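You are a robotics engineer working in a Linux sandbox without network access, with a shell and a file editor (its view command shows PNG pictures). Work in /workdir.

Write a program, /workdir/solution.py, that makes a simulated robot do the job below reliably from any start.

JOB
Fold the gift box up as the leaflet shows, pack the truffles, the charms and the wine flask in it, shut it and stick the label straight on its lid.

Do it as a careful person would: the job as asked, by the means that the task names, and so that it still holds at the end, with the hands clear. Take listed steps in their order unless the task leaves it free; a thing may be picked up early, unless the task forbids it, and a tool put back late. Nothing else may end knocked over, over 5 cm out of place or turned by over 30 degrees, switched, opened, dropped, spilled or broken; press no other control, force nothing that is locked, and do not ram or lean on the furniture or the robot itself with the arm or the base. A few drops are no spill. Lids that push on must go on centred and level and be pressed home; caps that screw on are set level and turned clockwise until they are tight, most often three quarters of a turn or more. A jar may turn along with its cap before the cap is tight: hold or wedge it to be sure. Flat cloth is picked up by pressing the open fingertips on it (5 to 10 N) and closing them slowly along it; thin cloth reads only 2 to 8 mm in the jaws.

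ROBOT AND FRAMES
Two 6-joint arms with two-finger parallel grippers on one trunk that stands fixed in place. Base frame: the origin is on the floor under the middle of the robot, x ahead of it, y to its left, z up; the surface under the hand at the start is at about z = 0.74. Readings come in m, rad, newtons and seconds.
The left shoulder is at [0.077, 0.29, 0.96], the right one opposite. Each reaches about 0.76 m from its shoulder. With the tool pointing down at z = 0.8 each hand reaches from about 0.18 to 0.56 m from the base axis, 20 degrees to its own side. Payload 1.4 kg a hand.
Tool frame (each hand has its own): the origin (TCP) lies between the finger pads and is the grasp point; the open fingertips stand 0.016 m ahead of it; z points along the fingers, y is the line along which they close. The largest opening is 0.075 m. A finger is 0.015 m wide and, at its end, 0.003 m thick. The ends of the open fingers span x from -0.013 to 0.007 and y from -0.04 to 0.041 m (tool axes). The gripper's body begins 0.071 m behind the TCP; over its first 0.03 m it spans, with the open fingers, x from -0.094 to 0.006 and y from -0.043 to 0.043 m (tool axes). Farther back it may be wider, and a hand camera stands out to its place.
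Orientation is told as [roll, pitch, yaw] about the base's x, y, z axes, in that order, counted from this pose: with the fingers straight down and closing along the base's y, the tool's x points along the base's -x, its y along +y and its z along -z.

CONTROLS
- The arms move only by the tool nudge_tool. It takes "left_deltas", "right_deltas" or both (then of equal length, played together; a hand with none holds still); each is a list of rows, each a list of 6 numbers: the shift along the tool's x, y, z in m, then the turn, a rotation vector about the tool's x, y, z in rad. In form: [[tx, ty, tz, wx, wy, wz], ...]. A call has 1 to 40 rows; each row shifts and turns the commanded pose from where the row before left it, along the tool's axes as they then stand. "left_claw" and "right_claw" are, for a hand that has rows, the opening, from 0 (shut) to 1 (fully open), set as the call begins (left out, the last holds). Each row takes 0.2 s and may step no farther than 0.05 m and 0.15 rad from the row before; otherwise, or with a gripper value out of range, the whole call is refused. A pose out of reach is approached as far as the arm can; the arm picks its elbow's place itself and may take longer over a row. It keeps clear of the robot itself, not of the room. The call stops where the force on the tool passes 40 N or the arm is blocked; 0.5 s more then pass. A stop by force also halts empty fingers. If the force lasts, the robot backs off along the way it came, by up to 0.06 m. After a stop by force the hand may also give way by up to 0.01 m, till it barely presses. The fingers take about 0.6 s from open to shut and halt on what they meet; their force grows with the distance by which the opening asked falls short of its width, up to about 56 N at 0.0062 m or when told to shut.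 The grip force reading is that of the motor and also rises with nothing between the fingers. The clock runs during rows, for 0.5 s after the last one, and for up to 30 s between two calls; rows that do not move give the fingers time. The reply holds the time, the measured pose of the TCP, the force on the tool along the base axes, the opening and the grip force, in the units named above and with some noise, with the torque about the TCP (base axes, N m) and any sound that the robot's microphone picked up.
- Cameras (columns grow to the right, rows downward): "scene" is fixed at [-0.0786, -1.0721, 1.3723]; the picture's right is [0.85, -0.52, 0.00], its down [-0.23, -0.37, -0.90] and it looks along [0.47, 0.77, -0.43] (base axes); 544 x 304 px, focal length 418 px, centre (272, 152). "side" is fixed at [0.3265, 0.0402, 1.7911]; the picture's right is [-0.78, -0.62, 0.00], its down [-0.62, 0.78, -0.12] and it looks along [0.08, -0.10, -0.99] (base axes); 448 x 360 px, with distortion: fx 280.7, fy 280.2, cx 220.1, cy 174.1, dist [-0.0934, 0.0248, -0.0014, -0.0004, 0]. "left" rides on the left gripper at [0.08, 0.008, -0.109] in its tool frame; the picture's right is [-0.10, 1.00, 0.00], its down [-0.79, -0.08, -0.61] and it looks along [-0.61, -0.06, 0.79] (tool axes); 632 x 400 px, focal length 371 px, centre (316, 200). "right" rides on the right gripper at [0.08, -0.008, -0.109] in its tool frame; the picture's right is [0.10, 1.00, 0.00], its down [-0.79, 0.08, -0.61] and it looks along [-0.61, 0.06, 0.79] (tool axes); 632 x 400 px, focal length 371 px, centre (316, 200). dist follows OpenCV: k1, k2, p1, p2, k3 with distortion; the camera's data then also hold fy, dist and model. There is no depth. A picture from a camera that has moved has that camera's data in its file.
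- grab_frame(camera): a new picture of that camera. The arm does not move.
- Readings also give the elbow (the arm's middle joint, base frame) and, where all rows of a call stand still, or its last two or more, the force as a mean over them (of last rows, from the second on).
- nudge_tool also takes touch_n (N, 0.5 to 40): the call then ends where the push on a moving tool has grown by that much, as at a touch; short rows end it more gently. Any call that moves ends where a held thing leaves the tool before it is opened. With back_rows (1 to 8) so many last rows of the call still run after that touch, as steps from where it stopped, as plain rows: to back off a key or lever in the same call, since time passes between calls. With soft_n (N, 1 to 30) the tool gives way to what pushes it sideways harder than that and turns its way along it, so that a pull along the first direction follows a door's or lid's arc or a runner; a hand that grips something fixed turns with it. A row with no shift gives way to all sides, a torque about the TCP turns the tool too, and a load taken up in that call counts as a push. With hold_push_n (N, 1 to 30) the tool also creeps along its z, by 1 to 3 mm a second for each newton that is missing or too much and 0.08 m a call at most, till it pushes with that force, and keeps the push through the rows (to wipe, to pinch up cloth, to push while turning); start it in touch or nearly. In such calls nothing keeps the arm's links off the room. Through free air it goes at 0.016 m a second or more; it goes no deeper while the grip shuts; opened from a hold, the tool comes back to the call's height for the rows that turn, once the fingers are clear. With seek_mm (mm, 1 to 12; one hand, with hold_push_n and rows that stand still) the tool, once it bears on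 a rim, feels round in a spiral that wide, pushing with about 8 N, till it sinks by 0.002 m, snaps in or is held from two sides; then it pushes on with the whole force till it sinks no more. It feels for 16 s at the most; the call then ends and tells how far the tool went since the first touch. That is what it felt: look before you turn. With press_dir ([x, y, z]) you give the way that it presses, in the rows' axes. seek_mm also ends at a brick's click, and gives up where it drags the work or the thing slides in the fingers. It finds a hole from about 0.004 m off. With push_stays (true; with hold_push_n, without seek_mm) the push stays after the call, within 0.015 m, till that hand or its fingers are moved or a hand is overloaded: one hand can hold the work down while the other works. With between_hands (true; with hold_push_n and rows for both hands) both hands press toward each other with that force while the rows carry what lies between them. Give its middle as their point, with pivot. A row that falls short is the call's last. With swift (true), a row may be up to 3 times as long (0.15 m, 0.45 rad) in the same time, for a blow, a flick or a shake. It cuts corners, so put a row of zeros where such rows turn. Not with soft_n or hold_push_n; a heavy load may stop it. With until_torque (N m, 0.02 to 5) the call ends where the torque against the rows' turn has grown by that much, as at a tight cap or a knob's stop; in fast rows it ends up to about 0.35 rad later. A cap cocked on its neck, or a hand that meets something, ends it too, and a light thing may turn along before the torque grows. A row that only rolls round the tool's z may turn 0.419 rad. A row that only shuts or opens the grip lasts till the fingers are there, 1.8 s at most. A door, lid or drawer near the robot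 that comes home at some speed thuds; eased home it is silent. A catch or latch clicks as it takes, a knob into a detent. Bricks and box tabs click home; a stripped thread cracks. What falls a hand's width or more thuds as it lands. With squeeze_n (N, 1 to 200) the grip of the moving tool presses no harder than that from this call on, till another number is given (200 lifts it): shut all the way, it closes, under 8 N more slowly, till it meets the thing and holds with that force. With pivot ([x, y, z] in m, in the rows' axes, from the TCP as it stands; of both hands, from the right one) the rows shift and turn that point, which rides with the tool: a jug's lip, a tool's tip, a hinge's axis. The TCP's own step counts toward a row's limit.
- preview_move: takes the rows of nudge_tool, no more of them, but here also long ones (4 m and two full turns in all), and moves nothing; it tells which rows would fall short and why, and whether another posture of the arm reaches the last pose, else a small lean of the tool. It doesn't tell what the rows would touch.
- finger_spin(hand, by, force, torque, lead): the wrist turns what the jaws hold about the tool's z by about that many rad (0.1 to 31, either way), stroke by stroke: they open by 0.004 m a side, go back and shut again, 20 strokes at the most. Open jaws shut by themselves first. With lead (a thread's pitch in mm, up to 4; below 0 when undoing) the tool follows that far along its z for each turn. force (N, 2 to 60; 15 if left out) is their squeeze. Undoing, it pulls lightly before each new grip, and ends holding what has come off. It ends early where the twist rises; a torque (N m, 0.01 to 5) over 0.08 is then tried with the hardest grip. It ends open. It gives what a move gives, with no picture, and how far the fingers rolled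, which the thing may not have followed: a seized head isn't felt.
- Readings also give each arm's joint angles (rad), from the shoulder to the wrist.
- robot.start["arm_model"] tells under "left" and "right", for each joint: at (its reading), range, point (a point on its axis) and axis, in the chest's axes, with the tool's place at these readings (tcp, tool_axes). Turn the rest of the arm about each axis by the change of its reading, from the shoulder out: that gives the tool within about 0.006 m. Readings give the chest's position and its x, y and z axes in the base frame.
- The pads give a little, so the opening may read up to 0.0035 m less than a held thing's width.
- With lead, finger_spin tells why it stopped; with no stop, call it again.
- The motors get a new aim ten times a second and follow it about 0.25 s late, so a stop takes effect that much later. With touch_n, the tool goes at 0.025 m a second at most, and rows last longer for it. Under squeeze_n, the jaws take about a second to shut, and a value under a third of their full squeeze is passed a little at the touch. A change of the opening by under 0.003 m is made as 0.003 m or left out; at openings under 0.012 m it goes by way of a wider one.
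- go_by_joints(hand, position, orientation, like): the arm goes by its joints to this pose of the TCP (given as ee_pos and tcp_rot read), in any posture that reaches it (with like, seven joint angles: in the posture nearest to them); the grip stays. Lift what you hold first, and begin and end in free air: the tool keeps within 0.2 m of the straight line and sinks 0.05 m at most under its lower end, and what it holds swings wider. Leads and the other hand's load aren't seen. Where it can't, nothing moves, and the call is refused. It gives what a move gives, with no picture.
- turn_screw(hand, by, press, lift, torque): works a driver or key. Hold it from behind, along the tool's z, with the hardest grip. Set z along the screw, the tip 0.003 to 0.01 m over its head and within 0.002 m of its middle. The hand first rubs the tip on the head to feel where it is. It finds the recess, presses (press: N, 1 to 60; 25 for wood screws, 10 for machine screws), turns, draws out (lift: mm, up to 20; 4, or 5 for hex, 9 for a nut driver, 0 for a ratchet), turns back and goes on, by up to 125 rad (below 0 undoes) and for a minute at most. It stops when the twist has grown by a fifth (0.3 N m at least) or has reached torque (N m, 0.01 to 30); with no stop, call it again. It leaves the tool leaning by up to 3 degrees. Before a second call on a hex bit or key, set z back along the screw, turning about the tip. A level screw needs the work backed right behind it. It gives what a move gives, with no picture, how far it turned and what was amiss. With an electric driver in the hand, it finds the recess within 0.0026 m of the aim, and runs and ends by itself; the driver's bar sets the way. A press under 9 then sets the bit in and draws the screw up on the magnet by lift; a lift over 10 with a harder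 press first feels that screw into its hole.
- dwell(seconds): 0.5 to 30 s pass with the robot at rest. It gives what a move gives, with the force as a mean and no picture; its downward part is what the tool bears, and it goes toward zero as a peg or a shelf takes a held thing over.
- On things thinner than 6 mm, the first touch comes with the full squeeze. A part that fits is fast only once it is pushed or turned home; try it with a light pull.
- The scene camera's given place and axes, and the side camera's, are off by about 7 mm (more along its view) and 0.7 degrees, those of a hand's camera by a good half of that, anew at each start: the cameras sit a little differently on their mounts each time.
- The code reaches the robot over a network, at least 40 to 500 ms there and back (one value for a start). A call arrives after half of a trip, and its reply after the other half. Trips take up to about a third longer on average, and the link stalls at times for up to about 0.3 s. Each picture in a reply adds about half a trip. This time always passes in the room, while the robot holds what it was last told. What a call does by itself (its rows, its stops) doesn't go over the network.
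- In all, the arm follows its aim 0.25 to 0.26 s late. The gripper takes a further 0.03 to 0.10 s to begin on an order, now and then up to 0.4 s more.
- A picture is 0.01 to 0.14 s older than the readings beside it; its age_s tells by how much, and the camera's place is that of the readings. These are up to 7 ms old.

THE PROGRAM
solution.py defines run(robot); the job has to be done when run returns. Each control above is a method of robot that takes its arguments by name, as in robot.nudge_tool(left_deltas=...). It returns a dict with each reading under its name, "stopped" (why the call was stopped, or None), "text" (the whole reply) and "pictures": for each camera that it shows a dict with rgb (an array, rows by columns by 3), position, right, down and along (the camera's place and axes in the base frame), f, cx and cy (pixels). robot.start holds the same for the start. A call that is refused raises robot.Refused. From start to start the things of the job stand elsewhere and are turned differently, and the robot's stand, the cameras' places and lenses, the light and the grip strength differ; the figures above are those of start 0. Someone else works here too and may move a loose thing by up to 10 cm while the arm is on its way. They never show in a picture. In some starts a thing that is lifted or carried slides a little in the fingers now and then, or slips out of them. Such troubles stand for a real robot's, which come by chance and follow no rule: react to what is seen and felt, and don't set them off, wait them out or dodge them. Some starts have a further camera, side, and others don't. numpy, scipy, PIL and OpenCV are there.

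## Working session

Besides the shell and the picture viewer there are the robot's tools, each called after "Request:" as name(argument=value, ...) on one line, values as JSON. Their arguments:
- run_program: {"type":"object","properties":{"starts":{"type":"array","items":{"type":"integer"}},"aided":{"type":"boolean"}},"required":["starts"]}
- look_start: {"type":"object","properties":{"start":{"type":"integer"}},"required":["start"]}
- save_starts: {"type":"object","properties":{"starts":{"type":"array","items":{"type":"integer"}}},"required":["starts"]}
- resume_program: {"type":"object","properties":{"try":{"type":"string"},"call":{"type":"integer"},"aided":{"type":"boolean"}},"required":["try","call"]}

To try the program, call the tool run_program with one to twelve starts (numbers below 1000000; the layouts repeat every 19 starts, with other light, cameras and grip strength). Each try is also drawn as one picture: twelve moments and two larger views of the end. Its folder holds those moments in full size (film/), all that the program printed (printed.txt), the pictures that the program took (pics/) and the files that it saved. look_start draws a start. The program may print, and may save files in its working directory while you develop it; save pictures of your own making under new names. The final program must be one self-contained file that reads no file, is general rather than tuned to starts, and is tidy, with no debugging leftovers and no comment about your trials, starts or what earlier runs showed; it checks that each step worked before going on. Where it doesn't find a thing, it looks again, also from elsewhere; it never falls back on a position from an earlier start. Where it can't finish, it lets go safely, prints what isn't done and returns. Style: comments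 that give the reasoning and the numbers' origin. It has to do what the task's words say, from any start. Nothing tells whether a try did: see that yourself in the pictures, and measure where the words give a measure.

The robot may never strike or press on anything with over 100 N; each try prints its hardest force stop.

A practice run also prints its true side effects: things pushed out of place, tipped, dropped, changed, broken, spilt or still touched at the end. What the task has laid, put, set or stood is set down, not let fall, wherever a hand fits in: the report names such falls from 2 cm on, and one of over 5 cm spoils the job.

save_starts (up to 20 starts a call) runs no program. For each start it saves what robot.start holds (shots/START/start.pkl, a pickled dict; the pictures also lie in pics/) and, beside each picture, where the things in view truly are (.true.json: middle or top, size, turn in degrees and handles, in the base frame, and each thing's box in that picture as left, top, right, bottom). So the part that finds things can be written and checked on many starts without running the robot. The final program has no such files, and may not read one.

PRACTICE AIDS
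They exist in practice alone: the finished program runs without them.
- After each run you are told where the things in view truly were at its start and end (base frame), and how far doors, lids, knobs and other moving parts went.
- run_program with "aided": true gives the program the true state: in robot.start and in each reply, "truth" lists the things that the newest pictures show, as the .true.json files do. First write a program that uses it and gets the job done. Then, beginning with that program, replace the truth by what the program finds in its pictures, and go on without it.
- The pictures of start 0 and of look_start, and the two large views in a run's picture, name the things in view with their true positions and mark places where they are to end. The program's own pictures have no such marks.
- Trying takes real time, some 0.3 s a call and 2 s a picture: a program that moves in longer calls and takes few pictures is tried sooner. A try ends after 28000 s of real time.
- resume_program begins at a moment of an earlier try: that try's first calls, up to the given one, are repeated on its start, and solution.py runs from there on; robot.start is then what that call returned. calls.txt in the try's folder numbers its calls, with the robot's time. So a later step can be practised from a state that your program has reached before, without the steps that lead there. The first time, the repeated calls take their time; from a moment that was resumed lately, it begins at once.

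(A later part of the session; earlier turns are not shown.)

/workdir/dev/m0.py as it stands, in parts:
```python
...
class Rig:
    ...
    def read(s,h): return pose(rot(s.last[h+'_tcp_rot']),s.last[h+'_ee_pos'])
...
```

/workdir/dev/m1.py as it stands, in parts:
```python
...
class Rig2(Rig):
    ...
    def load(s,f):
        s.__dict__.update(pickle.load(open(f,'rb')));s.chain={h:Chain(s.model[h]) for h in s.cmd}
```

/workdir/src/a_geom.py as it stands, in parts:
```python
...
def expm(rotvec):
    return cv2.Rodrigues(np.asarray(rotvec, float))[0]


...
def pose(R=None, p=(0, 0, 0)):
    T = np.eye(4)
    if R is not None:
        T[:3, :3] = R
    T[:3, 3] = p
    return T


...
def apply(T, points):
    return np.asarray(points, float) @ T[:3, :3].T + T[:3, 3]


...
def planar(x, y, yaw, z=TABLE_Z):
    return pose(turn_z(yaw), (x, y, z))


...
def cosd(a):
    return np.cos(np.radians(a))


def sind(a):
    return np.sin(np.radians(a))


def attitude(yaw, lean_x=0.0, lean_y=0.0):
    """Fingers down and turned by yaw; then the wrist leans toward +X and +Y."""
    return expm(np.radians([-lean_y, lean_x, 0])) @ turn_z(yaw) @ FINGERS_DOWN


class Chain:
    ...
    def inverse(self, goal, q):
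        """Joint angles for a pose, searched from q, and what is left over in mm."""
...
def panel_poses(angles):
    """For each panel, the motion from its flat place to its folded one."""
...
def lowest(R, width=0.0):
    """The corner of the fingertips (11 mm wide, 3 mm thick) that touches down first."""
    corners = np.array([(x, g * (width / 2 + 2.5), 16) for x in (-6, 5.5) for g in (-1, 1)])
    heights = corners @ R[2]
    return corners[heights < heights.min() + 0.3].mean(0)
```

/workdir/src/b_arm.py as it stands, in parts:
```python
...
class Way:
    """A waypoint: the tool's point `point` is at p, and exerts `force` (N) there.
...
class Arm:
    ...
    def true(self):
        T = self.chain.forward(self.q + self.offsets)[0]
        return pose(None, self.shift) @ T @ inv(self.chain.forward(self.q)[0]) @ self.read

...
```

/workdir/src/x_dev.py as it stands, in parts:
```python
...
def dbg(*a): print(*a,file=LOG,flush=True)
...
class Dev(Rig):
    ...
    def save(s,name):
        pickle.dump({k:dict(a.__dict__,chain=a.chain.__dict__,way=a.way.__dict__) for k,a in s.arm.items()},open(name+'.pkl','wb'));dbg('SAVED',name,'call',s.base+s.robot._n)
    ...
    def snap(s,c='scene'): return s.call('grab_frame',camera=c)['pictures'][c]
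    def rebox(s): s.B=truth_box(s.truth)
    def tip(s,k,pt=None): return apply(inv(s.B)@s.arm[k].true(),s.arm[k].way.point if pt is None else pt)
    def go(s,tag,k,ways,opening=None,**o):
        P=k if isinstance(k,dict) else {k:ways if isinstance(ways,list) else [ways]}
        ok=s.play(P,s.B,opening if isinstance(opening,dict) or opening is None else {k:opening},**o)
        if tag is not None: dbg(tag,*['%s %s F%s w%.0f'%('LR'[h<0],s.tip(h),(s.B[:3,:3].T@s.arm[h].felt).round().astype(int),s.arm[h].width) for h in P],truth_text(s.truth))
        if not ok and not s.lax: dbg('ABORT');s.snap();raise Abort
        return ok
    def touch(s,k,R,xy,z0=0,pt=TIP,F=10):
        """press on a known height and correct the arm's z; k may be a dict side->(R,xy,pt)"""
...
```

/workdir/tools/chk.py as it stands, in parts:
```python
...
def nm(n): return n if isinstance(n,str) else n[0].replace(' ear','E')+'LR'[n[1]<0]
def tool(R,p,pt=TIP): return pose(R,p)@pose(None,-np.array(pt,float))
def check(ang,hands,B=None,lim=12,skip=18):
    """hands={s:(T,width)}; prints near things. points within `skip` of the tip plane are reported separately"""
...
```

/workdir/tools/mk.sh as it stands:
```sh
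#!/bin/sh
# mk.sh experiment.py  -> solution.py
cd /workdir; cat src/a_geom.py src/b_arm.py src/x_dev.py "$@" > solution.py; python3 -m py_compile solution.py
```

```bash
cd /workdir; cat dev/f5.py dev/f6.py; cat tools/chk.py
```

```text
def main(robot):
    g=Dev(robot,'cal7');s=-1;H=attitude(s*35,8,-s*40);hc=lowest(H);hp=(15,s*10,1.5);w=40;pad=(0,-s*w/2,16);Y=s*55
    R=attitude(-90*s,-4,0)
    g.go('',{-s:[Way(H,(15,-s*60,120),hc),Way(H,(15,s*10,20),hc)],s:[Way(R,(-136,Y+s*80,150),pad),Way(R,(-136,Y,20),pad)]},None,opening={-s:0,s:w})
    g.touch(-s,H,hp[:2],1.5,hc);g.snap(NAME[s]);g.save('s1')
    for lean,N in((4,8),(4,11),(4,14),(0,14),(10,14),(4,18)):
        R=attitude(-90*s,-lean,0);g.rebox()
        g.go(None,{s:[Way(R,(-135,Y,15),pad)],-s:[Way(H,hp,hc,force=(0,0,-26))]},None)
        g.touch(s,R,(-135,Y),0,pad,7)
        g.go('sl',s,[Way(R,(-135,Y,0),pad,(0,0,-4)),Way(R,(-125,Y,0),pad,(3,0,-4),step=4,rest=1)])
        g.go('in',{s:[Way(R,(-127.5,Y,0),pad,(N,0,-3),rest=1)],-s:[Way(H,hp,hc,force=(-N/3,0,-26))]},None)
        for ths in((3,6),(9,12),(16,20),(27,35)):
            g.go('up',s,[Way(attitude(-90*s,-lean-th/3,0),(-56.5-71*cosd(th),Y,71*sind(th)),pad,(N*min(1,1.8-th/25),0,min(th/4,2))) for th in ths])
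            if g.ang['F']<ths[1]/3: break
        else: break
        g.go(None,s,Way(R,(-135,Y,40),pad))
    g.snap();g.save('s2')
def main(robot):
    g=Dev(robot,'cal7');rng=np.random.default_rng(1);D=[]
    def rows(T0,Ts):
        o=[]
        for T in Ts: d=inv(T0)@T;o.append([*map(float,d[:3,3]/1e3),*map(float,logm(d[:3,:3]))]);T0=T
        return o
    g.go(None,{s:[Way(attitude(0),(-40,s*250,200))] for s in NAME},None)
    def ok(s,T): return g.arm[s].chain.inverse(T,g.arm[s].chain.at)[1]<.5
    while len(D)<420:
        A={s:attitude(-s*rng.uniform(-35,120),rng.uniform(-40,15),s*rng.uniform(-15,48)) for s in NAME}
        if len(D)<330:
            p=np.array([rng.uniform(300,460),rng.uniform(-90,0),rng.uniform(740,860)]);a=rng.uniform(-80,80);d=np.array([sind(a),cosd(a),0]);dz=[0,0,rng.uniform(-60,90)]
            P={RIGHT:[Way(A[RIGHT],p).pose()]*37,LEFT:[Way(A[LEFT],p+dz+d*(260-8*i)+[0,max(0,6-i)*25,0]).pose() for i in range(37)]}
            if not(ok(RIGHT,P[RIGHT][0]) and ok(LEFT,P[LEFT][8]) and ok(LEFT,P[LEFT][0]) and ok(LEFT,P[LEFT][25])): continue
        else:
            p=np.array([360,rng.uniform(-150,280),rng.choice([740,rng.uniform(740,900)])]);P={LEFT:[Way(A[LEFT],p-[7*i,0,0]).pose() for i in range(37)],RIGHT:[Way(attitude(0),(350,-450,950)).pose()]*37}
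            if not(ok(LEFT,P[LEFT][0]) and ok(LEFT,P[LEFT][20])): continue
        try: r=robot.preview_move(**{NAME[s]+'_deltas':rows(g.arm[s].told,P[s]) for s in NAME});D.append((P,r['text']))
        except robot.Refused as e: D.append((P,'REF '+str(e)))
    pickle.dump(D,open('D.pkl','wb'))
    for i in(0,1,2,400): dbg(D[i][1][:500])
import sys,pickle;sys.path.insert(0,'/workdir/src')
from a_geom import *
from scipy.spatial import ConvexHull,cKDTree
np.set_printoptions(precision=1,floatmode='fixed',suppress=True,linewidth=170)
_m=pickle.load(open('/workdir/v/state7.pkl','rb'))['model'];CH={s:Chain(_m[NAME[s]],pose(None,(0,0,960))) for s in(1,-1)}
def hullpts(V,step=4):
    V=np.array(V,float);H=ConvexHull(V);o=[]
    for t in V[H.simplices]:
        n=int(max(np.linalg.norm(t-np.roll(t,1,0),axis=1))/step)+1
        o+=[t[0]+(t[1]-t[0])*i/n+(t[2]-t[0])*j/n for i in range(n+1) for j in range(n+1-i)]
    o=np.array(o);return o[np.unique((o/step*1.5).round(),axis=0,return_index=True)[1]]
def boxp(x,y,z): return [(a,b,c) for a in x for b in y for c in z]
SEC=[(16,-6,3),(0,-19,6),(-10,-28,11),(-21,-37,17),(-41,-63,25),(-54,-92,25)]
FING=np.vstack([hullpts([(x,y,z) for z,xs,t in SEC[i:i+2] for x in(xs,5.5) for y in(0,t if x>0 or z>-5 else t*.6)],2.5) for i in range(5)])
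BODY=np.vstack([hullpts(boxp((-92,6),(-50,50),(-55,-80)),5),hullpts(boxp((-94,6),(-43,43),(-71,-101)),5),
  hullpts([(-44+30*cosd(a),30*sind(a),z) for a in range(0,360,30) for z in(-80,-200)],6),hullpts(boxp((64,96),(-24,24),(-93,-127)),5),hullpts(boxp((0,70),(-15,15),(-105,-125)),6)])
def handpts(w): return np.vstack([FING+[0,w/2,0],(FING+[0,w/2,0])*[1,-1,1],BODY])
def armpts(s,T,B):
    q,e=CH[s].inverse(B@T,CH[s].at);P=apply(inv(B),CH[s].forward(q)[2]);return q,e,np.vstack([np.linspace(P[2],P[3],14),np.linspace(P[3],apply(T,(-44,0,-170)),5)])
_t=np.linspace(0,1,8)[:,None];_G=np.arange(56)//8;_X=[60,0,-18,10,33,63,7,56,-104,-42,-42,-52,92,-126,45,42,35,34,20,69,9]
def ctl(s,T):
    """spheres of the controller's self-collision model, T in base frame"""
    x=_X;q,e=CH[s].inverse(T,CH[s].at);_,J,P=CH[s].forward(q);A=J[3:].T;c=apply(T,(-44,0,-170));u=P[4]-apply(T,(-44,0,-166));u/=np.linalg.norm(u);f=P[3]-P[2];f/=np.linalg.norm(f);n=np.cross(f,A[3]);n*=np.sign(n[2])
    S=[(P[2]+n*x[0],P[3]+n*x[1]-f*x[2]),(P[3]-A[3]*x[3],P[3]+A[3]*x[3]),(P[3]+u*x[4],c+u*x[5]),(c-u*x[6],c+u*x[7]),(c,apply(T,(-44,0,x[8]))),(apply(T,(x[9],0,x[11])),apply(T,(x[10],0,x[11]))),(apply(T,(x[12],0,x[13])),)*2]
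    return np.vstack([a+(b-a)*_t for a,b in S]),np.repeat(x[14:21],8),e,np.degrees(np.minimum(q-CH[s].range[:,0],CH[s].range[:,1]-q))
def ctld(a,b): return (np.linalg.norm(a[0][:,None]-b[0],axis=2)-a[1][:,None]-b[1]+np.where((_G[:,None]>=5)&(_G>=5),1e3,0)).min()
def shelf(W): return np.hypot(np.maximum(W[:,0]-120,0),np.maximum(W[:,2]-870,0)).min()-48
def pdist(name,T,P):
    L=apply(inv(T),P);O=np.array(PANELS[name][3],float);A=O[None];D=np.roll(O,-1,0)[None]-A;R=L[:,None,:2]-A
    t=np.clip((R*D).sum(2)/(D*D).sum(2),0,1);d=np.linalg.norm(R-t[...,None]*D,axis=2).min(1)
    c=D[...,0]*R[...,1]-D[...,1]*R[...,0];ins=(c>=0).all(1)|(c<=0).all(1)
    return np.hypot(np.where(ins,0,d),L[:,2]-1)
def nm(n): return n if isinstance(n,str) else n[0].replace(' ear','E')+'LR'[n[1]<0]
def tool(R,p,pt=TIP): return pose(R,p)@pose(None,-np.array(pt,float))
def check(ang,hands,B=None,lim=12,skip=18):
    """hands={s:(T,width)}; prints near things. points within `skip` of the tip plane are reported separately"""
    B=planar(340,0,0) if B is None else B;PP=panel_poses(ang);o=[];C={}
    for s,(T,w) in hands.items():
        H=handpts(w);P=apply(T,H);far=H[:,2]<16-skip;q,e,A=armpts(s,T,B);C[s]=(P,A);r=[]
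        mg=np.degrees(np.minimum(q-CH[s].range[:,0],CH[s].range[:,1]-q))
        if e>1 or mg.min()<6: r.append('REACH e%.0f j%d:%.0f'%(e,mg.argmin()+1,mg.min()))
        if P[far,2].min()<lim-4: r.append('table:%.0f'%P[far,2].min())
        sh=shelf(apply(B,P))
        if sh<10: r.append('shelf:%.0f'%sh)
        for n in PANELS:
            d=pdist(n,PP[n],P);da=pdist(n,PP[n],A).min()-38;k=np.where(far,d,99).argmin()
            if d[k]<lim: r.append('%s:%.0f@%d,%d,%d'%(nm(n),d[k],*H[k]))
            elif d.min()<lim/2: r.append('(%s:%.0f)'%(nm(n),d.min()))
            if da<lim: r.append('%s:arm%.0f'%(nm(n),da))
        o.append('LR'[s<0]+' '+' '.join(r))
    if len(C)==2:
        d=cKDTree(C[1][0]).query(C[-1][0])[0].min();d=min(d,cKDTree(C[1][1]).query(C[-1][1])[0].min()-76,*[cKDTree(C[s][0]).query(C[-s][1])[0].min()-38 for s in C]);o.append('hands:%.0f ctl:%.0f'%(d,ctld(*[ctl(s,B@hands[s][0]) for s in C])))
    return ' | '.join(o)
def draw(scenes,out='/workdir/v/a.png',views=((0,0),(90,0),(0,90)),sc=.62,cols=None):
    rows=[]
    for ang,hands in scenes:
        ims=[];PP=panel_poses(ang)
        for az,el in views:
            V=np.array([[sind(az),-cosd(az),0],[-cosd(az)*sind(el),-sind(az)*sind(el),-cosd(el)]]);im=np.full((250,330,3),255,'u1');c=np.array([165,125+95*cosd(el)])
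            f=lambda P:(np.asarray(P)@V.T*sc+c).astype('i4')
            for s,(T,w) in hands.items():
                for u in f(apply(T,handpts(w))[::2]):
                    if 0<=u[0]<330 and 0<=u[1]<250: im[u[1],u[0]]=(200,80,0) if s>0 else(0,150,0)
            for n in PANELS: cv2.polylines(im,[f(apply(PP[n],[(*p,1) for p in PANELS[n][3]]))],True,(0,0,220),1,cv2.LINE_AA)
            ims.append(im)
        rows.append(np.hstack(ims))
    cv2.imwrite(out,np.vstack(rows))
```

View /workdir/start0/pics/000_scene.png

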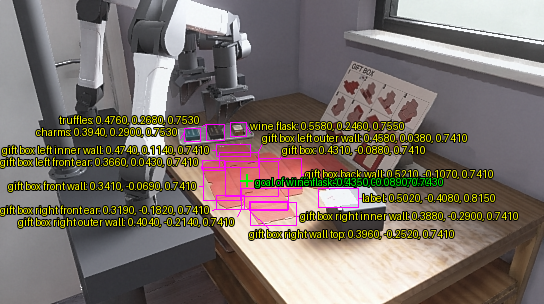

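```bash
cd /workdir; ls v | head -80; ls runs | tail -5; cat runs/030*/dbg.txt | head -60; python3 -c "
import json
for t in json.load(open('shots/7/pics/000_scene.true.json')) if True else []: print(t)
" 2>&1 | cut -c1-400 | head -40; ls shots/7 shots/7/pics
```

```text
a.png
b.png
c.png
cal.pkl
d.png
fits.pkl
lin.pkl
mos.png
state13.pkl
state2.pkl
state7.pkl
026_start7
027_start7
028_start7
029_start7
030_start7
 L [14.9 -8.8 21.0] F[-1  1  2] w0 R [-137.2  -56.5   19.0] F[-2 -2  1] w40 box(383 24 741 y20 t0)
  touch 1 dz 3.1 Fz 12.0
SAVED s1 call 23
  touch -1 dz 1.5 Fz 6.4
sl R [-128.9  -54.2    0.1] F[-6  1  5] w40 box(383 24 741 y20 t0)
in R [-127.3  -53.8    0.6] F[-8  1  2] w41 L [ 7.1  2.7 -8.9] F[ 2  0 29] w0 box(383 24 741 y20 t0)
up R [-126.5  -53.9    8.1] F[-6  2 -2] w41 F=6 box(383 24 741 y20 t0)
up R [-125.1  -54.1   16.1] F[-7  1 -3] w41 F=12 box(383 24 741 y20 t0)
up R [-122.1  -54.5   25.6] F[-4  3 -2] w41 F=20 box(384 24 741 y20 t0)
up R [-98.6 -53.2  46.2] F[ 1  0 -2] w40 F=3 box(384 24 741 y20 t0)
  touch -1 dz -0.1 Fz 8.5
sl R [-129.9  -54.8    0.6] F[-3  2  5] w40 box(384 24 741 y20 t0)
in R [-126.6  -54.9    0.6] F[-13   0   2] w41 L [ 6.0  2.5 -8.6] F[ 3  2 28] w0 box(384 24 741 y20 t0)
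up R [-125.2  -55.7    9.9] F[-8  2  0] w41 F=7 box(384 24 741 y21 t0)
up R [-123.2  -56.4   17.3] F[-9  1  1] w41 F=13 box(385 24 741 y21 t0)
up R [-120.2  -56.9   26.7] F[-9  2  0] w41 F=21 box(385 24 741 y21 t0)
up R [-93.1 -51.8  46.8] F[1 1 0] w40 F=4 box(385 24 741 y21 t0)
  touch -1 dz -0.2 Fz 10.4
sl R [-130.0  -54.6   -0.2] F[-7  0  5] w40 box(385 24 741 y21 t0)
   !! stopped in row 3 (left hand): the force on the tool passed its limit at 40 N (the readings are from after the stop); the commanded pose is now the measured one
in R [-113.7  -58.3    1.8] F[-1  0  2] w40 L [ 13.4 -13.2   4.8] F[1 0 6] w0 box(390 25 741 y23 t0)
ABORT
time_s
things
shots/7:
pics
start.pkl

shots/7/pics:
000_left.json
000_left.png
000_left.true.json
000_right.json
000_right.png
000_right.true.json
000_scene.json
000_scene.png
000_scene.true.json
000_side.json
000_side.png
000_side.true.json
```

```bash
cd /workdir
python3 - <<'E'
import re
t=open('tools/chk.py').read()
t=t.replace("def nm(n)","_pp=panel_poses\ndef panel_poses(a): return {k:a.get('root',np.eye(4))@v for k,v in _pp(a).items()}\ndef flipT(th):\n    R=expm([0,np.radians(th),0]);p=np.array([56.5,0,1]);return pose(R,p-R@p)\ndef nm(n)")
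open('tools/chk.py','w').write(t)
E
cat > /tmp/a.py <<'E'
import sys;sys.path.insert(0,'/workdir/tools')
from chk import *
for xc,yc in((310,-60),(310,20),(310,-140)):
  B=planar(xc,yc,0);print('B',xc,yc)
  for s in(1,-1):
    H=attitude(s*90,0,-s*28);h=(tool(H,(117,-s*78,1.5),lowest(H)),0)
    for th,lam in((0,0),(45,20),(80,15),(95,10),(120,15),(140,15)):
        F=flipT(th);ridge=apply(F,(-56.5,s*50,1));R=attitude(-90*s,lam,0);T=tool(R,ridge-27*R[:,2])
        ang={'root':F,'back':th,'front':90+lam-th}
        print(s,th,check(ang,{s:(T,2),-s:h} if th<100 else{s:(T,2)},B))
E
python3 /tmp/a.py | sed 's/front:[0-9]*@[-0-9,]*//'
```

```text
B 310 -60
1 0 L  | R (back:0) | hands:74 ctl:74
1 45 L REACH e0 j4:6  | R (back:0) | hands:18 ctl:-2
1 80 L REACH e76 j4:0  | R (back:1) | hands:40 ctl:26
1 95 L REACH e86 j3:0  | R floor:1@-87,50,-60 front:0@-82,50,-68 front:arm12 (back:0) frontER:5@-42,43,-101 frontER:arm2 outerR:2@-26,50,-80 | hands:41 ctl:23
1 120 L REACH e96 j4:0 
1 140 L REACH e84 j4:0 
-1 0 R  | L (back:0) | hands:74 ctl:66
-1 45 R  | L (back:0) | hands:18 ctl:15
-1 80 R  | L (back:1) | hands:42 ctl:25
-1 95 R  | L floor:1@-54,-50,-78 front:0@-87,-50,-65 front:arm12 (back:0) frontEL:5@-42,-43,-101 frontEL:arm2 outerL:2@-26,-50,-78 | hands:43 ctl:24
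-1 120 R REACH e30 j4:0 
-1 140 R REACH e96 j3:0 
B 310 20
1 0 L  | R (back:0) | hands:74 ctl:68
1 45 L  | R (back:0) | hands:18 ctl:8
1 80 L REACH e0 j4:6  | R (back:1) | hands:42 ctl:21
1 95 L  | R floor:1@-87,50,-60 front:0@-82,50,-68 front:arm12 (back:0) frontER:5@-42,43,-101 frontER:arm2 outerR:2@-26,50,-80 | hands:43 ctl:25
1 120 L REACH e67 j4:0 
1 140 L REACH e134 j4:3 
-1 0 R  | L (back:0) | hands:74 ctl:70
-1 45 R  | L (back:0) | hands:18 ctl:2
-1 80 R REACH e0 j4:0  | L (back:1) | hands:41 ctl:18
-1 95 R REACH e0 j4:1  | L floor:1@-54,-50,-78 front:0@-87,-50,-65 front:arm12 (back:0) frontEL:5@-42,-43,-101 frontEL:arm2 outerL:2@-26,-50,-78 | hands:42 ctl:24
-1 120 R REACH e146 j4:4 
-1 140 R REACH e120 j4:7 
B 310 -140
1 0 L  | R (back:0) | hands:74 ctl:76
1 45 L REACH e126 j4:4  | R (back:0) | hands:18 ctl:-1
1 80 L REACH e70 j4:0  | R (back:1) | hands:39 ctl:1
1 95 L REACH e73 j4:0  | R floor:1@-87,50,-60 front:0@-82,50,-68 front:arm12 (back:0) frontER:5@-42,43,-101 frontER:arm2 outerR:2@-26,50,-80 | hands:39 ctl:22
1 120 L REACH e98 j4:0 
1 140 L REACH e99 j4:0 
-1 0 R  | L (back:0) | hands:74 ctl:66
-1 45 R  | L (back:0) | hands:18 ctl:20
-1 80 R  | L (back:1) | hands:42 ctl:31
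-1 95 R  | L floor:1@-54,-50,-78 front:0@-87,-50,-65 front:arm12 (back:0) frontEL:5@-42,-43,-101 frontEL:arm2 outerL:2@-26,-50,-78 | hands:43 ctl:16
-1 120 R REACH e0 j4:4 
-1 140 R REACH e0 j4:2 
```

```bash
cd /workdir; cat > /tmp/a.py <<'E'
import sys;sys.path.insert(0,'/workdir/tools')
from chk import *
print(np.degrees(CH[1].range).round().tolist())
s=1
for y,ly in((0,0),(-60,0),(100,0),(0,20)):
  print('y',y,'lean_y',ly)
  for z in(10,50,100,140,200,260):
    o=[]
    for x in range(240,520,40):
        best=None
        for lam in range(-60,60,3):
            T=tool(attitude(-90*s,lam,ly),(x,y,740+z));q,e=CH[s].inverse(T,CH[s].at)
            if e<1 and np.degrees(np.minimum(q-CH[s].range[:,0],CH[s].range[:,1]-q)).min()>3: best=lam
            elif best is not None: break
        o.append('%4s'%best)
    print('%3d'%z,*o)
print('   ',*['%4d'%x for x in range(240,520,40)])
E
python3 /tmp/a.py
```

```text
[[-148.0, 173.0], [-88.0, 118.0], [2.0, 175.0], [-88.0, 88.0], [2.0, 178.0], [-118.0, 118.0]]
y 0 lean_y 0
 10   42   36   27   21   12    6   -3
 50   39   33   24   18   12    3   -6
100   33   24   18   12    6    0   -9
140   24   18   12    6    0   -6  -12
200    9    6    0   -3   -9  -15  -21
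260   -9  -12  -12  -15  -18  -24  -27
y -60 lean_y 0
 10   33   27   18    9    0   -9  -18
 50   30   21   15    6    0   -9  -18
100   24   15    9    3   -6  -12  -21
140   15    9    3   -3   -9  -18  -24
200    0   -6   -9  -15  -18  -24  -33
260  -24  -24  -24  -27  -30  -36  -42
y 100 lean_y 0
 10   51   45   39   30   24   18    9
 50   48   42   33   27   21   15    9
100   42   33   27   21   15    9    3
140   33   27   21   18   12    6    0
200   18   15    9    6    3   -3   -6
260    0   -3   -3   -6   -9  -12  -15
y 0 lean_y 20
 10   54   48   42   33   27   18    9
 50   51   45   39   33   24   18    9
100   48   42   33   27   21   12    6
140   42   36   30   24   15    9    3
200   33   27   21   15    9    3   -6
260   18   15    9    3   -3   -6  -15
     240  280  320  360  400  440  480
```

```bash
cd /workdir; cat > dev/steps.py <<'E'

def lift_front(g,s):
    H=attitude(s*30,8,-s*25);hc=lowest(H);hp=(25,-s*10,1.5);w=40;pad=(0,-s*w/2,16);Y=s*55
    R=attitude(-90*s,-4,0)
    g.go('',{-s:[Way(H,(25,-s*70,120),hc),Way(H,(25,-s*10,20),hc)],s:[Way(R,(-136,Y+s*80,150),pad),Way(R,(-136,Y,20),pad)]},None,opening={-s:0,s:w})
    g.touch(-s,H,hp[:2],1.5,hc);g.rebox()
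    g.go(None,{s:[Way(R,(-135,Y,15),pad)],-s:[Way(H,hp,hc,force=(0,0,-22))]},None)
    g.touch(s,R,(-135,Y),0,pad,7);N=10
    g.go('sl',s,[Way(R,(-135,Y,0),pad,(0,0,-4)),Way(R,(-125,Y,0),pad,(3,0,-4),step=4,rest=1)])
    g.go('in',{s:[Way(R,(-127.5,Y,0),pad,(N,0,-3),rest=1)],-s:[Way(H,hp,hc,force=(-N/3,0,-22))]},None)
    def at(th,z,lean,N,up=0): return Way(attitude(-90*s,-lean,0),(-56.5-71*cosd(th)+(71*sind(th)-z)*np.tan(np.radians(lean)),Y,z),pad,(N,0,up))
    g.go('up',s,[at(th,71*sind(th),4+th/3,N,min(th/4,2)) for th in(3,6,9,12,16,20,24,28)])
    g.go('up',s,[at(34,36,15,8),at(42,39,15,6),at(52,41,15,4),at(64,41,12,3),at(76,40,6,2)])
    G=attitude(-90*s,0,s*25)
    g.go('mid',{s:[Way(G,(-59,Y,30),rest=1)],-s:[Way(H,hp,hc,force=(0,0,-10))]},None)
    g.go('grip',s,[Way(G,(-57,Y,28),rest=4)],opening=0)
    g.go('',-s,[Way(H,(25,-s*60,110),hc)])
def carry(g,s,B):
    G=attitude(-90*s,0,s*25);g.B=B
    g.go('carry',s,[Way(G,(-56.5,s*55,28),step=15,rest=2)])
def flip(g,s,top=140):
    H=attitude(s*90,5,-s*33);hc=lowest(H);hp=(117,-s*76,1.5);Y=s*55
    g.go('',-s,[Way(H,(117,-s*120,90),hc),Way(H,(*hp[:2],15),hc)]);g.touch(-s,H,hp[:2],1.5,hc)
    g.go('hold',-s,[Way(H,hp,hc,(0,0,-18))])
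    def at(th,Fr=0,Ft=0):
        lam=min(th/3,12);u=np.array([-cosd(th),0,sind(th)]);t=np.array([sind(th),0,cosd(th)])
        return Way(expm([0,np.radians(lam),0])@attitude(-90*s,0,s*25),np.array([56.5,Y,1])+113*u+27*np.array([sind(lam),0,cosd(lam)]),force=Ft*t-Fr*u,step=12)
    for ths in((5,10,15),(20,25,30),(36,42,48),(54,60,66),(72,78,84)): g.go('f%d'%ths[-1],s,[at(th,min(th/6,12),3) for th in ths])
    g.snap()
    g.go('off',-s,[Way(H,(130,-s*130,70),hc),Way(attitude(s*45,-10,-s*20),(130,-s*260,190),hc)])
    for ths in((90,96,102),(108,114,120),(126,132,top)): g.go('f%d'%ths[-1],s,[at(th,12 if th<110 else 7,2) for th in ths])
    g.snap()
    for ths in((130,120,110,100,90),(80,70,60,50),(40,30,20,10,0)): g.go('b%d'%ths[-1],s,[at(th,4 if th>60 else 0,-1) for th in ths])
    g.snap()
E
cat > dev/g1.py <<'E'
def main(robot):
    g=Dev(robot,'cal7');s=-1
    lift_front(g,s);g.snap();g.save('s1')
    carry(g,s,planar(310,0,0));g.snap();g.save('s2')
    flip(g,s);g.save('s3')
E
python3 - <<'E'
import json
for t in json.load(open('/workdir/shots/7/pics/000_side.true.json'))['things']:
    if 'gift' not in t['name'] or t['name']=='gift box': print(t['name'],t.get('centre'),t.get('yaw'))
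E
tools/mk.sh dev/steps.py dev/g1.py
```

```text
gift box [0.383, 0.024, 0.741] -70.0
truffles [0.388, 0.352, 0.753] 74.0
charms [0.47, 0.328, 0.753] 74.0
wine flask [0.307, 0.376, 0.755] 164.0
label [0.395, -0.358, 0.815] -105.0
```

Request:
resume_program(try="012_start7", call=19, aided=true)

```text
start 7: the program ran to its end; ended at 44 s after 8 calls; force stops 1, the hardest at 40 N; side effects: gift box is still touched; picture: runs/031_start7/film.png
truly, at the start (base frame, m): gift box middle [0.383, 0.024, 0.741], turned -70.0 degrees; truffles middle [0.388, 0.352, 0.753], turned 74.0 degrees; gift box inside top [0.387, 0.026, 0.743], turned -70.0 degrees; charms middle [0.47, 0.328, 0.753], turned 74.0 degrees; wine flask middle [0.307, 0.376, 0.755], turned 164.0 degrees; label middle [0.395, -0.358, 0.815], turned -105.0 degrees; gift box left inner wall middle [0.313, 0.218, 0.741], turned to 0.0 degrees (shut 90.0, open 0.0); gift box left wall top middle [0.326, 0.182, 0.741], turned to 0.0 degrees (shut 90.0, open 0.0); gift box left outer wall middle [0.339, 0.146, 0.741], turned to -0.0 degrees (shut 90.0, open 0.0); gift box front wall middle [0.297, -0.007, 0.741], turned to 0.0 degrees (shut 90.0, open 0.0); gift box right front ear middle [0.338, -0.115, 0.741], turned to -0.0 degrees (shut 90.0, open 0.0); gift box left back ear middle [0.429, 0.164, 0.741], turned to 0.0 degrees (shut 90.0, open 0.0); gift box left front ear middle [0.259, 0.101, 0.741], turned to -0.0 degrees (shut 90.0, open 0.0); gift tray middle [0.388, 0.352, 0.746], turned 74.0 degrees; gift box right outer wall middle [0.428, -0.097, 0.741], turned to -0.0 degrees (shut 90.0, open 0.0); gift box left lid wing middle [0.517, 0.189, 0.741], turned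 to 0.0 degrees (shut 90.0, open 0.0)
truly, at the end (base frame, m): gift box middle [0.387, 0.023, 0.741], turned -68.0 degrees; truffles middle [0.388, 0.352, 0.753], turned 74.0 degrees; gift box inside top [0.39, 0.025, 0.743], turned -68.0 degrees; charms middle [0.47, 0.328, 0.753], turned 74.0 degrees; wine flask middle [0.307, 0.376, 0.755], turned 164.0 degrees; label middle [0.395, -0.358, 0.815], turned -105.0 degrees; gift box front wall middle [0.302, -0.011, 0.742], turned to 0.7 degrees (shut 90.0, open 0.0); gift box back wall middle [0.472, 0.058, 0.742], turned to 0.0 degrees (shut 90.0, open 0.0); gift box right front ear middle [0.346, -0.117, 0.742], turned to 0.0 degrees (shut 90.0, open 0.0); gift box left back ear middle [0.427, 0.164, 0.742], turned to 0.0 degrees (shut 90.0, open 0.0); gift box left outer wall middle [0.338, 0.143, 0.742], turned to 0.3 degrees (shut 90.0, open 0.0); gift box right outer wall middle [0.435, -0.096, 0.742], turned to 0.1 degrees (shut 90.0, open 0.0); gift box right back ear middle [0.514, -0.049, 0.742], turned to 0.3 degrees (shut 90.0, open 0.0); gift box lid middle [0.556, 0.092, 0.742], turned to -0.0 degrees (shut 90.0, open 0.0); gift box left wall top middle [0.324, 0.179, 0.742], turned to -0.0 degrees (shut 90.0, open 0.0); gift box left front ear middle [0.259, 0.096, 0.742], turned to 0.0 degrees (shut 90.0, open 0.0)
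truly, parts that move: gift box left inner wall turns from 90 (shut) to 0 (open) degrees: 0 at the start, 0 to 0 on the way, 0 at the end; gift box left wall top turns from 90 (shut) to 0 (open) degrees: 0 at the start, 0 to 0 on the way, -0 at the end; gift box left outer wall turns from 90 (shut) to 0 (open) degrees: -0 at the start, -0 to 0.3 on the way, 0.3 at the end; gift box front wall turns from 90 (shut) to 0 (open) degrees: 0 at the start, 0 to 0.7 on the way, 0.7 at the end; gift box right front ear turns from 90 (shut) to 0 (open) degrees: -0 at the start, -0 to -0 on the way, 0 at the end; gift box left back ear turns from 90 (shut) to 0 (open) degrees: 0 at the start, 0 to 0 on the way, 0 at the end; gift box left front ear turns from 90 (shut) to 0 (open) degrees: -0 at the start, -0 to -0 on the way, 0 at the end; gift box right outer wall turns from 90 (shut) to 0 (open) degrees: -0 at the start, -0 to 0.1 on the way, 0.1 at the end
```

```bash
cd /workdir; d=$(ls -d runs/*|tail -1); echo $d; cat $d/dbg.txt; ls $d/pics
```

```text
runs/031_start7
 L [23.5 10.2 21.3] F[-3  4  2] w0 R [-137.1  -56.4   19.0] F[-2 -2  1] w40 box(383 24 741 y20 t0)
  touch 1 dz 2.9 Fz 10.5
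  touch -1 dz 1.4 Fz 7.1
sl R [-129.3  -53.9   -0.1] F[-6  0  6] w40 box(383 24 741 y20 t0)
in R [-126.3  -54.2    0.7] F[-9  1  4] w41 L [20.5 19.0 -3.5] F[ 4  2 27] w0 box(384 24 741 y20 t0)
   !! stopped in row 3 (left hand): the force on the tool passed its limit at 40 N (the readings are from after the stop); the commanded pose is now the measured one
up R [-110.0  -56.7    5.2] F[-1  0  0] w40 box(387 23 741 y22 t0)
ABORT
035_scene.json
035_scene.png
```

```bash
cd /workdir; sed -i 's/force=(0,0,-22)/force=(0,0,-16)/; s/force=(-N\/3,0,-22)/force=(-N\/2,0,-16)/; s/H=attitude(s\*30,8,-s\*25)/H=attitude(s*30,3,-s*25)/' dev/steps.py; tools/mk.sh dev/steps.py dev/g1.py
cat > tools/last.sh <<'E'
#!/bin/sh
cd /workdir; d=$(ls -d runs/*|tail -1); echo $d; cut -c1-${1:-200} $d/dbg.txt; ls $d/pics 2>/dev/null | grep png | tr '\n' ' '; grep -v '^truly' $d/printed.txt 2>/dev/null | tail -5
E
chmod +x tools/last.sh
```

```text
(no output)
```

Request:
resume_program(try="012_start7", call=19, aided=true)

```text
start 7: the program ran to its end; ended at 43 s after 7 calls; force stops 1, the hardest at 40 N; side effects: gift box is still touched; picture: runs/032_start7/film.png
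truly, at the start (base frame, m): gift box middle [0.383, 0.024, 0.741], turned -70.0 degrees; truffles middle [0.388, 0.352, 0.753], turned 74.0 degrees; gift box inside top [0.387, 0.026, 0.743], turned -70.0 degrees; charms middle [0.47, 0.328, 0.753], turned 74.0 degrees; wine flask middle [0.307, 0.376, 0.755], turned 164.0 degrees; label middle [0.395, -0.358, 0.815], turned -105.0 degrees; gift box left inner wall middle [0.313, 0.218, 0.741], turned to 0.0 degrees (shut 90.0, open 0.0); gift box left wall top middle [0.326, 0.182, 0.741], turned to 0.0 degrees (shut 90.0, open 0.0); gift box left outer wall middle [0.339, 0.146, 0.741], turned to -0.0 degrees (shut 90.0, open 0.0); gift box front wall middle [0.297, -0.007, 0.741], turned to 0.0 degrees (shut 90.0, open 0.0); gift box right front ear middle [0.338, -0.115, 0.741], turned to -0.0 degrees (shut 90.0, open 0.0); gift box left back ear middle [0.429, 0.164, 0.741], turned to 0.0 degrees (shut 90.0, open 0.0); gift box left front ear middle [0.259, 0.101, 0.741], turned to -0.0 degrees (shut 90.0, open 0.0); gift tray middle [0.388, 0.352, 0.746], turned 74.0 degrees; gift box right outer wall middle [0.428, -0.097, 0.741], turned to -0.0 degrees (shut 90.0, open 0.0); gift box left lid wing middle [0.517, 0.189, 0.741], turned to 0.0 degrees (shut 90.0, open 0.0)
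truly, at the end (base frame, m): gift box middle [0.387, 0.024, 0.741], turned -68.0 degrees; truffles middle [0.388, 0.352, 0.753], turned 74.0 degrees; gift box inside top [0.391, 0.026, 0.743], turned -68.0 degrees; charms middle [0.47, 0.328, 0.753], turned 74.0 degrees; wine flask middle [0.307, 0.376, 0.755], turned 164.0 degrees; label middle [0.395, -0.358, 0.815], turned -105.0 degrees; gift box front wall middle [0.302, -0.01, 0.742], turned to 0.0 degrees (shut 90.0, open 0.0); gift box back wall middle [0.473, 0.058, 0.742], turned to 0.0 degrees (shut 90.0, open 0.0); gift box right front ear middle [0.346, -0.117, 0.742], turned to 0.1 degrees (shut 90.0, open 0.0); gift box left outer wall middle [0.339, 0.144, 0.742], turned to 0.1 degrees (shut 90.0, open 0.0); gift box left back ear middle [0.429, 0.165, 0.742], turned to 0.1 degrees (shut 90.0, open 0.0); gift box right outer wall middle [0.435, -0.096, 0.742], turned to 0.1 degrees (shut 90.0, open 0.0); gift box right back ear middle [0.514, -0.049, 0.742], turned to 0.2 degrees (shut 90.0, open 0.0); gift box left wall top middle [0.325, 0.18, 0.742], turned to -0.0 degrees (shut 90.0, open 0.0); gift box left front ear middle [0.26, 0.097, 0.742], turned to 0.0 degrees (shut 90.0, open 0.0); gift box lid middle [0.557, 0.092, 0.742], turned to -0.0 degrees (shut 90.0, open 0.0)
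truly, parts that move: gift box left inner wall turns from 90 (shut) to 0 (open) degrees: 0 at the start, 0 to 0 on the way, 0 at the end; gift box left wall top turns from 90 (shut) to 0 (open) degrees: 0 at the start, 0 to 0 on the way, -0 at the end; gift box left outer wall turns from 90 (shut) to 0 (open) degrees: -0 at the start, -0 to 0.1 on the way, 0.1 at the end; gift box front wall turns from 90 (shut) to 0 (open) degrees: 0 at the start, 0 to 0 on the way, 0 at the end; gift box right front ear turns from 90 (shut) to 0 (open) degrees: -0 at the start, -0 to 0.1 on the way, 0.1 at the end; gift box left back ear turns from 90 (shut) to 0 (open) degrees: 0 at the start, 0 to 0.1 on the way, 0.1 at the end; gift box left front ear turns from 90 (shut) to 0 (open) degrees: -0 at the start, -0 to -0 on the way, 0 at the end; gift box right outer wall turns from 90 (shut) to 0 (open) degrees: -0 at the start, -0 to 0.1 on the way, 0.1 at the end
```

```bash
/workdir/tools/last.sh
```

```text
runs/032_start7
 L [23.7 10.6 21.1] F[-3  3  1] w0 R [-137.0  -56.4   19.8] F[-1 -1  1] w40 box(383 24 741 y20 t0)
  touch 1 dz 2.5 Fz 11.7
  touch -1 dz 1.5 Fz 4.8
sl R [-129.4  -54.2    0.2] F[-6  0  5] w40 box(383 24 741 y20 t0)
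   !! stopped in row 3 (left hand): the force on the tool passed its limit at 40 N (the readings are from after the stop); the commanded pose is now the measured one
in R [-113.3  -56.3    2.1] F[-2 -1  0] w40 L [24.9  8.1  3.7] F[-2  2  3] w0 box(387 24 741 y22 t0)
ABORT
034_scene.png 
```

```bash
cd /workdir; cat > dev/g2.py <<'E'
def main(robot):
    g=Dev(robot,'cal7');s=-1;g.lax=True
    H=attitude(s*30,3,-s*25);hc=lowest(H);hp=(25,-s*10,1.5);w=40;pad=(0,-s*w/2,16);Y=s*55
    R=attitude(-90*s,-4,0)
    g.go('',{-s:[Way(H,(25,-s*70,120),hc),Way(H,(25,-s*10,20),hc)],s:[Way(R,(-136,Y+s*80,150),pad),Way(R,(-136,Y,20),pad)]},None,opening={-s:0,s:w})
    g.touch(-s,H,hp[:2],1.5,hc);g.rebox()
    def q(): a=g.arm[-s];dbg('    dq',np.degrees(a.chain.inverse(a.told,a.q)[0]-a.q),'M',g.reply['left_moment'],'F',a.felt,g.tip(-s))
    g.go('h',-s,[Way(H,hp,hc,force=(0,0,-16),rest=2)]);q()
    for f in(1,2,3,4,5,0):
        if not g.go('ff%d'%f,-s,[Way(H,hp,hc,force=(-f,0,-16),rest=2)]): break
        q()
    g.touch(s,R,(-135,Y),0,pad,7)
    g.go('sl',s,[Way(R,(-135,Y,0),pad,(0,0,-4)),Way(R,(-125,Y,0),pad,(3,0,-4),step=4,rest=1)])
    for N in(4,6,8,10):
        ok=g.go('in%d'%N,s,[Way(R,(-127.5,Y,0),pad,(N,0,-3),rest=2)]);q()
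        if not ok: break
    g.snap()
E
tools/mk.sh dev/g2.py; cat runs/032_start7/calls.txt | tail -8 | cut -c1-600
```

```text
19 30.7 s nudge_tool
20 35.4 s nudge_tool
21 37.3 s nudge_tool
22 38.2 s nudge_tool
23 39.7 s nudge_tool
24 41.4 s nudge_tool
25 42.6 s nudge_tool
26 42.8 s grab_frame
```

Request:
resume_program(try="012_start7", call=19, aided=true)

```text
start 7: the program ran to its end; ended at 55 s after 16 calls; force stops 0; side effects: gift box is still touched; gift box front is still touched; picture: runs/033_start7/film.png
truly, at the start (base frame, m): gift box middle [0.383, 0.024, 0.741], turned -70.0 degrees; truffles middle [0.388, 0.352, 0.753], turned 74.0 degrees; gift box inside top [0.387, 0.026, 0.743], turned -70.0 degrees; charms middle [0.47, 0.328, 0.753], turned 74.0 degrees; wine flask middle [0.307, 0.376, 0.755], turned 164.0 degrees; label middle [0.395, -0.358, 0.815], turned -105.0 degrees; gift box left inner wall middle [0.313, 0.218, 0.741], turned to 0.0 degrees (shut 90.0, open 0.0); gift box left wall top middle [0.326, 0.182, 0.741], turned to 0.0 degrees (shut 90.0, open 0.0); gift box left outer wall middle [0.339, 0.146, 0.741], turned to -0.0 degrees (shut 90.0, open 0.0); gift box front wall middle [0.297, -0.007, 0.741], turned to 0.0 degrees (shut 90.0, open 0.0); gift box right front ear middle [0.338, -0.115, 0.741], turned to -0.0 degrees (shut 90.0, open 0.0); gift box left back ear middle [0.429, 0.164, 0.741], turned to 0.0 degrees (shut 90.0, open 0.0); gift box left front ear middle [0.259, 0.101, 0.741], turned to -0.0 degrees (shut 90.0, open 0.0); gift tray middle [0.388, 0.352, 0.746], turned 74.0 degrees; gift box right outer wall middle [0.428, -0.097, 0.741], turned to -0.0 degrees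 (shut 90.0, open 0.0); gift box left lid wing middle [0.517, 0.189, 0.741], turned to 0.0 degrees (shut 90.0, open 0.0)
truly, at the end (base frame, m): gift box middle [0.389, 0.026, 0.741], turned -68.0 degrees; truffles middle [0.388, 0.352, 0.753], turned 74.0 degrees; gift box inside top [0.393, 0.027, 0.743], turned -68.0 degrees; charms middle [0.47, 0.328, 0.753], turned 74.0 degrees; wine flask middle [0.307, 0.376, 0.755], turned 164.0 degrees; label middle [0.395, -0.358, 0.815], turned -105.0 degrees; gift box front wall middle [0.304, -0.009, 0.742], turned to 0.3 degrees (shut 90.0, open 0.0); gift box back wall middle [0.474, 0.061, 0.742], turned to 0.0 degrees (shut 90.0, open 0.0); gift box right front ear middle [0.349, -0.115, 0.742], turned to 0.0 degrees (shut 90.0, open 0.0); gift box left back ear middle [0.429, 0.167, 0.742], turned to 0.0 degrees (shut 90.0, open 0.0); gift box left outer wall middle [0.34, 0.145, 0.742], turned to 0.3 degrees (shut 90.0, open 0.0); gift box right outer wall middle [0.438, -0.094, 0.742], turned to 0.1 degrees (shut 90.0, open 0.0); gift box right back ear middle [0.517, -0.046, 0.742], turned to 0.1 degrees (shut 90.0, open 0.0); gift box lid middle [0.558, 0.095, 0.742], turned to -0.0 degrees (shut 90.0, open 0.0); gift box left wall top middle [0.325, 0.181, 0.742], turned to -0.1 degrees (shut 90.0, open 0.0); gift box left front ear middle [0.261, 0.098, 0.742], turned to 0.0 degrees (shut 90.0, open 0.0)
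truly, parts that move: gift box left inner wall turns from 90 (shut) to 0 (open) degrees: 0 at the start, 0 to 0 on the way, 0 at the end; gift box left wall top turns from 90 (shut) to 0 (open) degrees: 0 at the start, -0.1 to 0 on the way, -0.1 at the end; gift box left outer wall turns from 90 (shut) to 0 (open) degrees: -0 at the start, -0 to 0.3 on the way, 0.3 at the end; gift box front wall turns from 90 (shut) to 0 (open) degrees: 0 at the start, 0 to 0.3 on the way, 0.3 at the end; gift box right front ear turns from 90 (shut) to 0 (open) degrees: -0 at the start, -0 to -0 on the way, 0 at the end; gift box left back ear turns from 90 (shut) to 0 (open) degrees: 0 at the start, 0 to 0 on the way, 0 at the end; gift box left front ear turns from 90 (shut) to 0 (open) degrees: -0 at the start, -0 to -0 on the way, 0 at the end; gift box right outer wall turns from 90 (shut) to 0 (open) degrees: -0 at the start, -0 to 0.1 on the way, 0.1 at the end
```

```bash
/workdir/tools/last.sh
```

```text
runs/033_start7
 L [23.7 10.6 21.1] F[-3  3  1] w0 R [-137.0  -56.4   19.8] F[-1 -1  1] w40 box(383 24 741 y20 t0)
  touch 1 dz 2.4 Fz 12.0
h L [22.7 17.8 -2.1] F[ 0  1 22] w0 box(383 24 741 y20 t0)
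    dq [ 0.1  1.4  0.3  0.6  5.3 -1.5] M [-0.02, 0.19, 0.0] F [-0.2  1.2 22.2] [22.7 17.8 -2.1]
ff1 L [22.2 17.5 -2.0] F[ 1  2 23] w0 box(383 24 741 y20 t0)
    dq [ 0.2  1.2  0.9  0.8  4.7 -1.4] M [-0.04, 0.14, 0.01] F [ 0.1  2.6 22.6] [22.2 17.5 -2.0]
ff2 L [21.2 17.7 -1.9] F[ 3  2 22] w0 box(383 24 741 y20 t0)
    dq [ 0.3  1.3  0.6  1.8  4.2 -1.3] M [-0.09, 0.13, -0.02] F [ 2.4  3.2 22.2] [21.2 17.7 -1.9]
ff3 L [19.6 18.4 -2.2] F[ 3  3 22] w0 box(383 24 741 y20 t0)
    dq [ 0.3  1.3  0.5  2.4  3.6 -1.1] M [-0.05, 0.07, 0.02] F [ 2.1  3.7 22.4] [19.6 18.4 -2.2]
ff4 L [18.8 19.0 -2.6] F[ 6  3 22] w0 box(383 24 741 y20 t0)
    dq [ 0.4  1.6  0.2  3.4  2.8 -0.9] M [-0.08, 0.13, -0.06] F [ 5.0  4.6 21.6] [18.8 19.0 -2.6]
ff5 L [17.5 19.1 -2.7] F[ 7  3 20] w0 box(383 24 741 y20 t0)
    dq [ 0.5  1.6  0.2  4.1  2.1 -0.8] M [-0.11, 0.08, -0.04] F [ 5.3  5.1 20.2] [17.5 19.1 -2.7]
ff0 L [22.6 17.5 -1.5] F[ 1  1 20] w0 box(383 24 741 y20 t0)
    dq [ 0.1  1.3  0.5  0.5  5.4 -1.7] M [-0.07, 0.2, -0.02] F [ 1.0  1.3 20.4] [22.6 17.5 -1.5]
  touch -1 dz 1.6 Fz 5.1
sl R [-129.5  -54.4    0.3] F[-8  0  7] w40 box(383 24 741 y20 t0)
in4 R [-129.4  -54.3    0.4] F[-4  2  5] w40 box(383 24 741 y20 t0)
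    dq [ 0.1  1.3  0.5  0.5  5.4 -1.7] M [-0.11, 0.16, -0.01] F [ 1.1  0.3 21.2] [22.7 17.4 -1.5]
in6 R [-128.2  -54.5    0.6] F[-7  1  3] w40 box(383 24 741 y20 t0)
    dq [ 0.1  1.3  0.5  0.5  5.4 -1.7] M [-0.09, 0.21, -0.02] F [-0.3  1.9 20.8] [22.7 17.4 -1.5]
in8 R [-124.7  -56.0    0.9] F[-7  1  2] w41 box(385 25 741 y21 t0)
    dq [ 0.2  1.4  0.5  0.7  5.1 -1.6] M [-0.07, 0.15, -0.04] F [ 1.0  2.4 20.9] [24.2 17.5 -1.6]
in10 R [-119.2  -59.3    1.1] F[-8 -2  1] w41 box(389 26 741 y22 t0)
    dq [ 0.2  1.4  0.5  0.9  4.6 -1.5] M [-0.11, 0.21, -0.06] F [ 0.0  3.5 22.0] [26.9 17.6 -1.8]
045_scene.png 
```

```bash
cd /workdir; ls runs/031_start7/film; python3 tools/up.py runs/031_start7/pics/035_scene.png v/a.png 3 130,40,430,260 2>&1 | tail -1; sed -n 1,30p tools/up.py
```

```text
00_27s.png
01_27s.png
02_35s.png
03_35s.png
04_35s.png
05_42s.png
06_42s.png
07_44s.png
08_44s.png
09_44s.png
10_44s.png
11_44s.png
ValueError: invalid literal for int() with base 10: '130,40,430,260'
import sys,cv2
# up.py in out scale [x0 y0 x1 y1]
a=sys.argv
im=cv2.imread(a[1]); s=float(a[3])
if len(a)>4:
    x0,y0,x1,y1=map(int,a[4:8]); im=im[y0:y1,x0:x1]
cv2.imwrite(a[2],cv2.resize(im,None,fx=s,fy=s,interpolation=cv2.INTER_CUBIC))
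```

```bash
cd /workdir; python3 tools/up.py runs/031_start7/pics/035_scene.png v/b.png 2 130 40 430 260; python3 -c "
import cv2,numpy as np
a=cv2.imread('v/b.png');b=cv2.imread('runs/031_start7/film/06_42s.png');print(b.shape);b=cv2.resize(b,(int(b.shape[1]*a.shape[0]/b.shape[0]),a.shape[0]));cv2.imwrite('v/a.png',np.hstack([a,b]))"
```

```text
(400, 640, 3)
```

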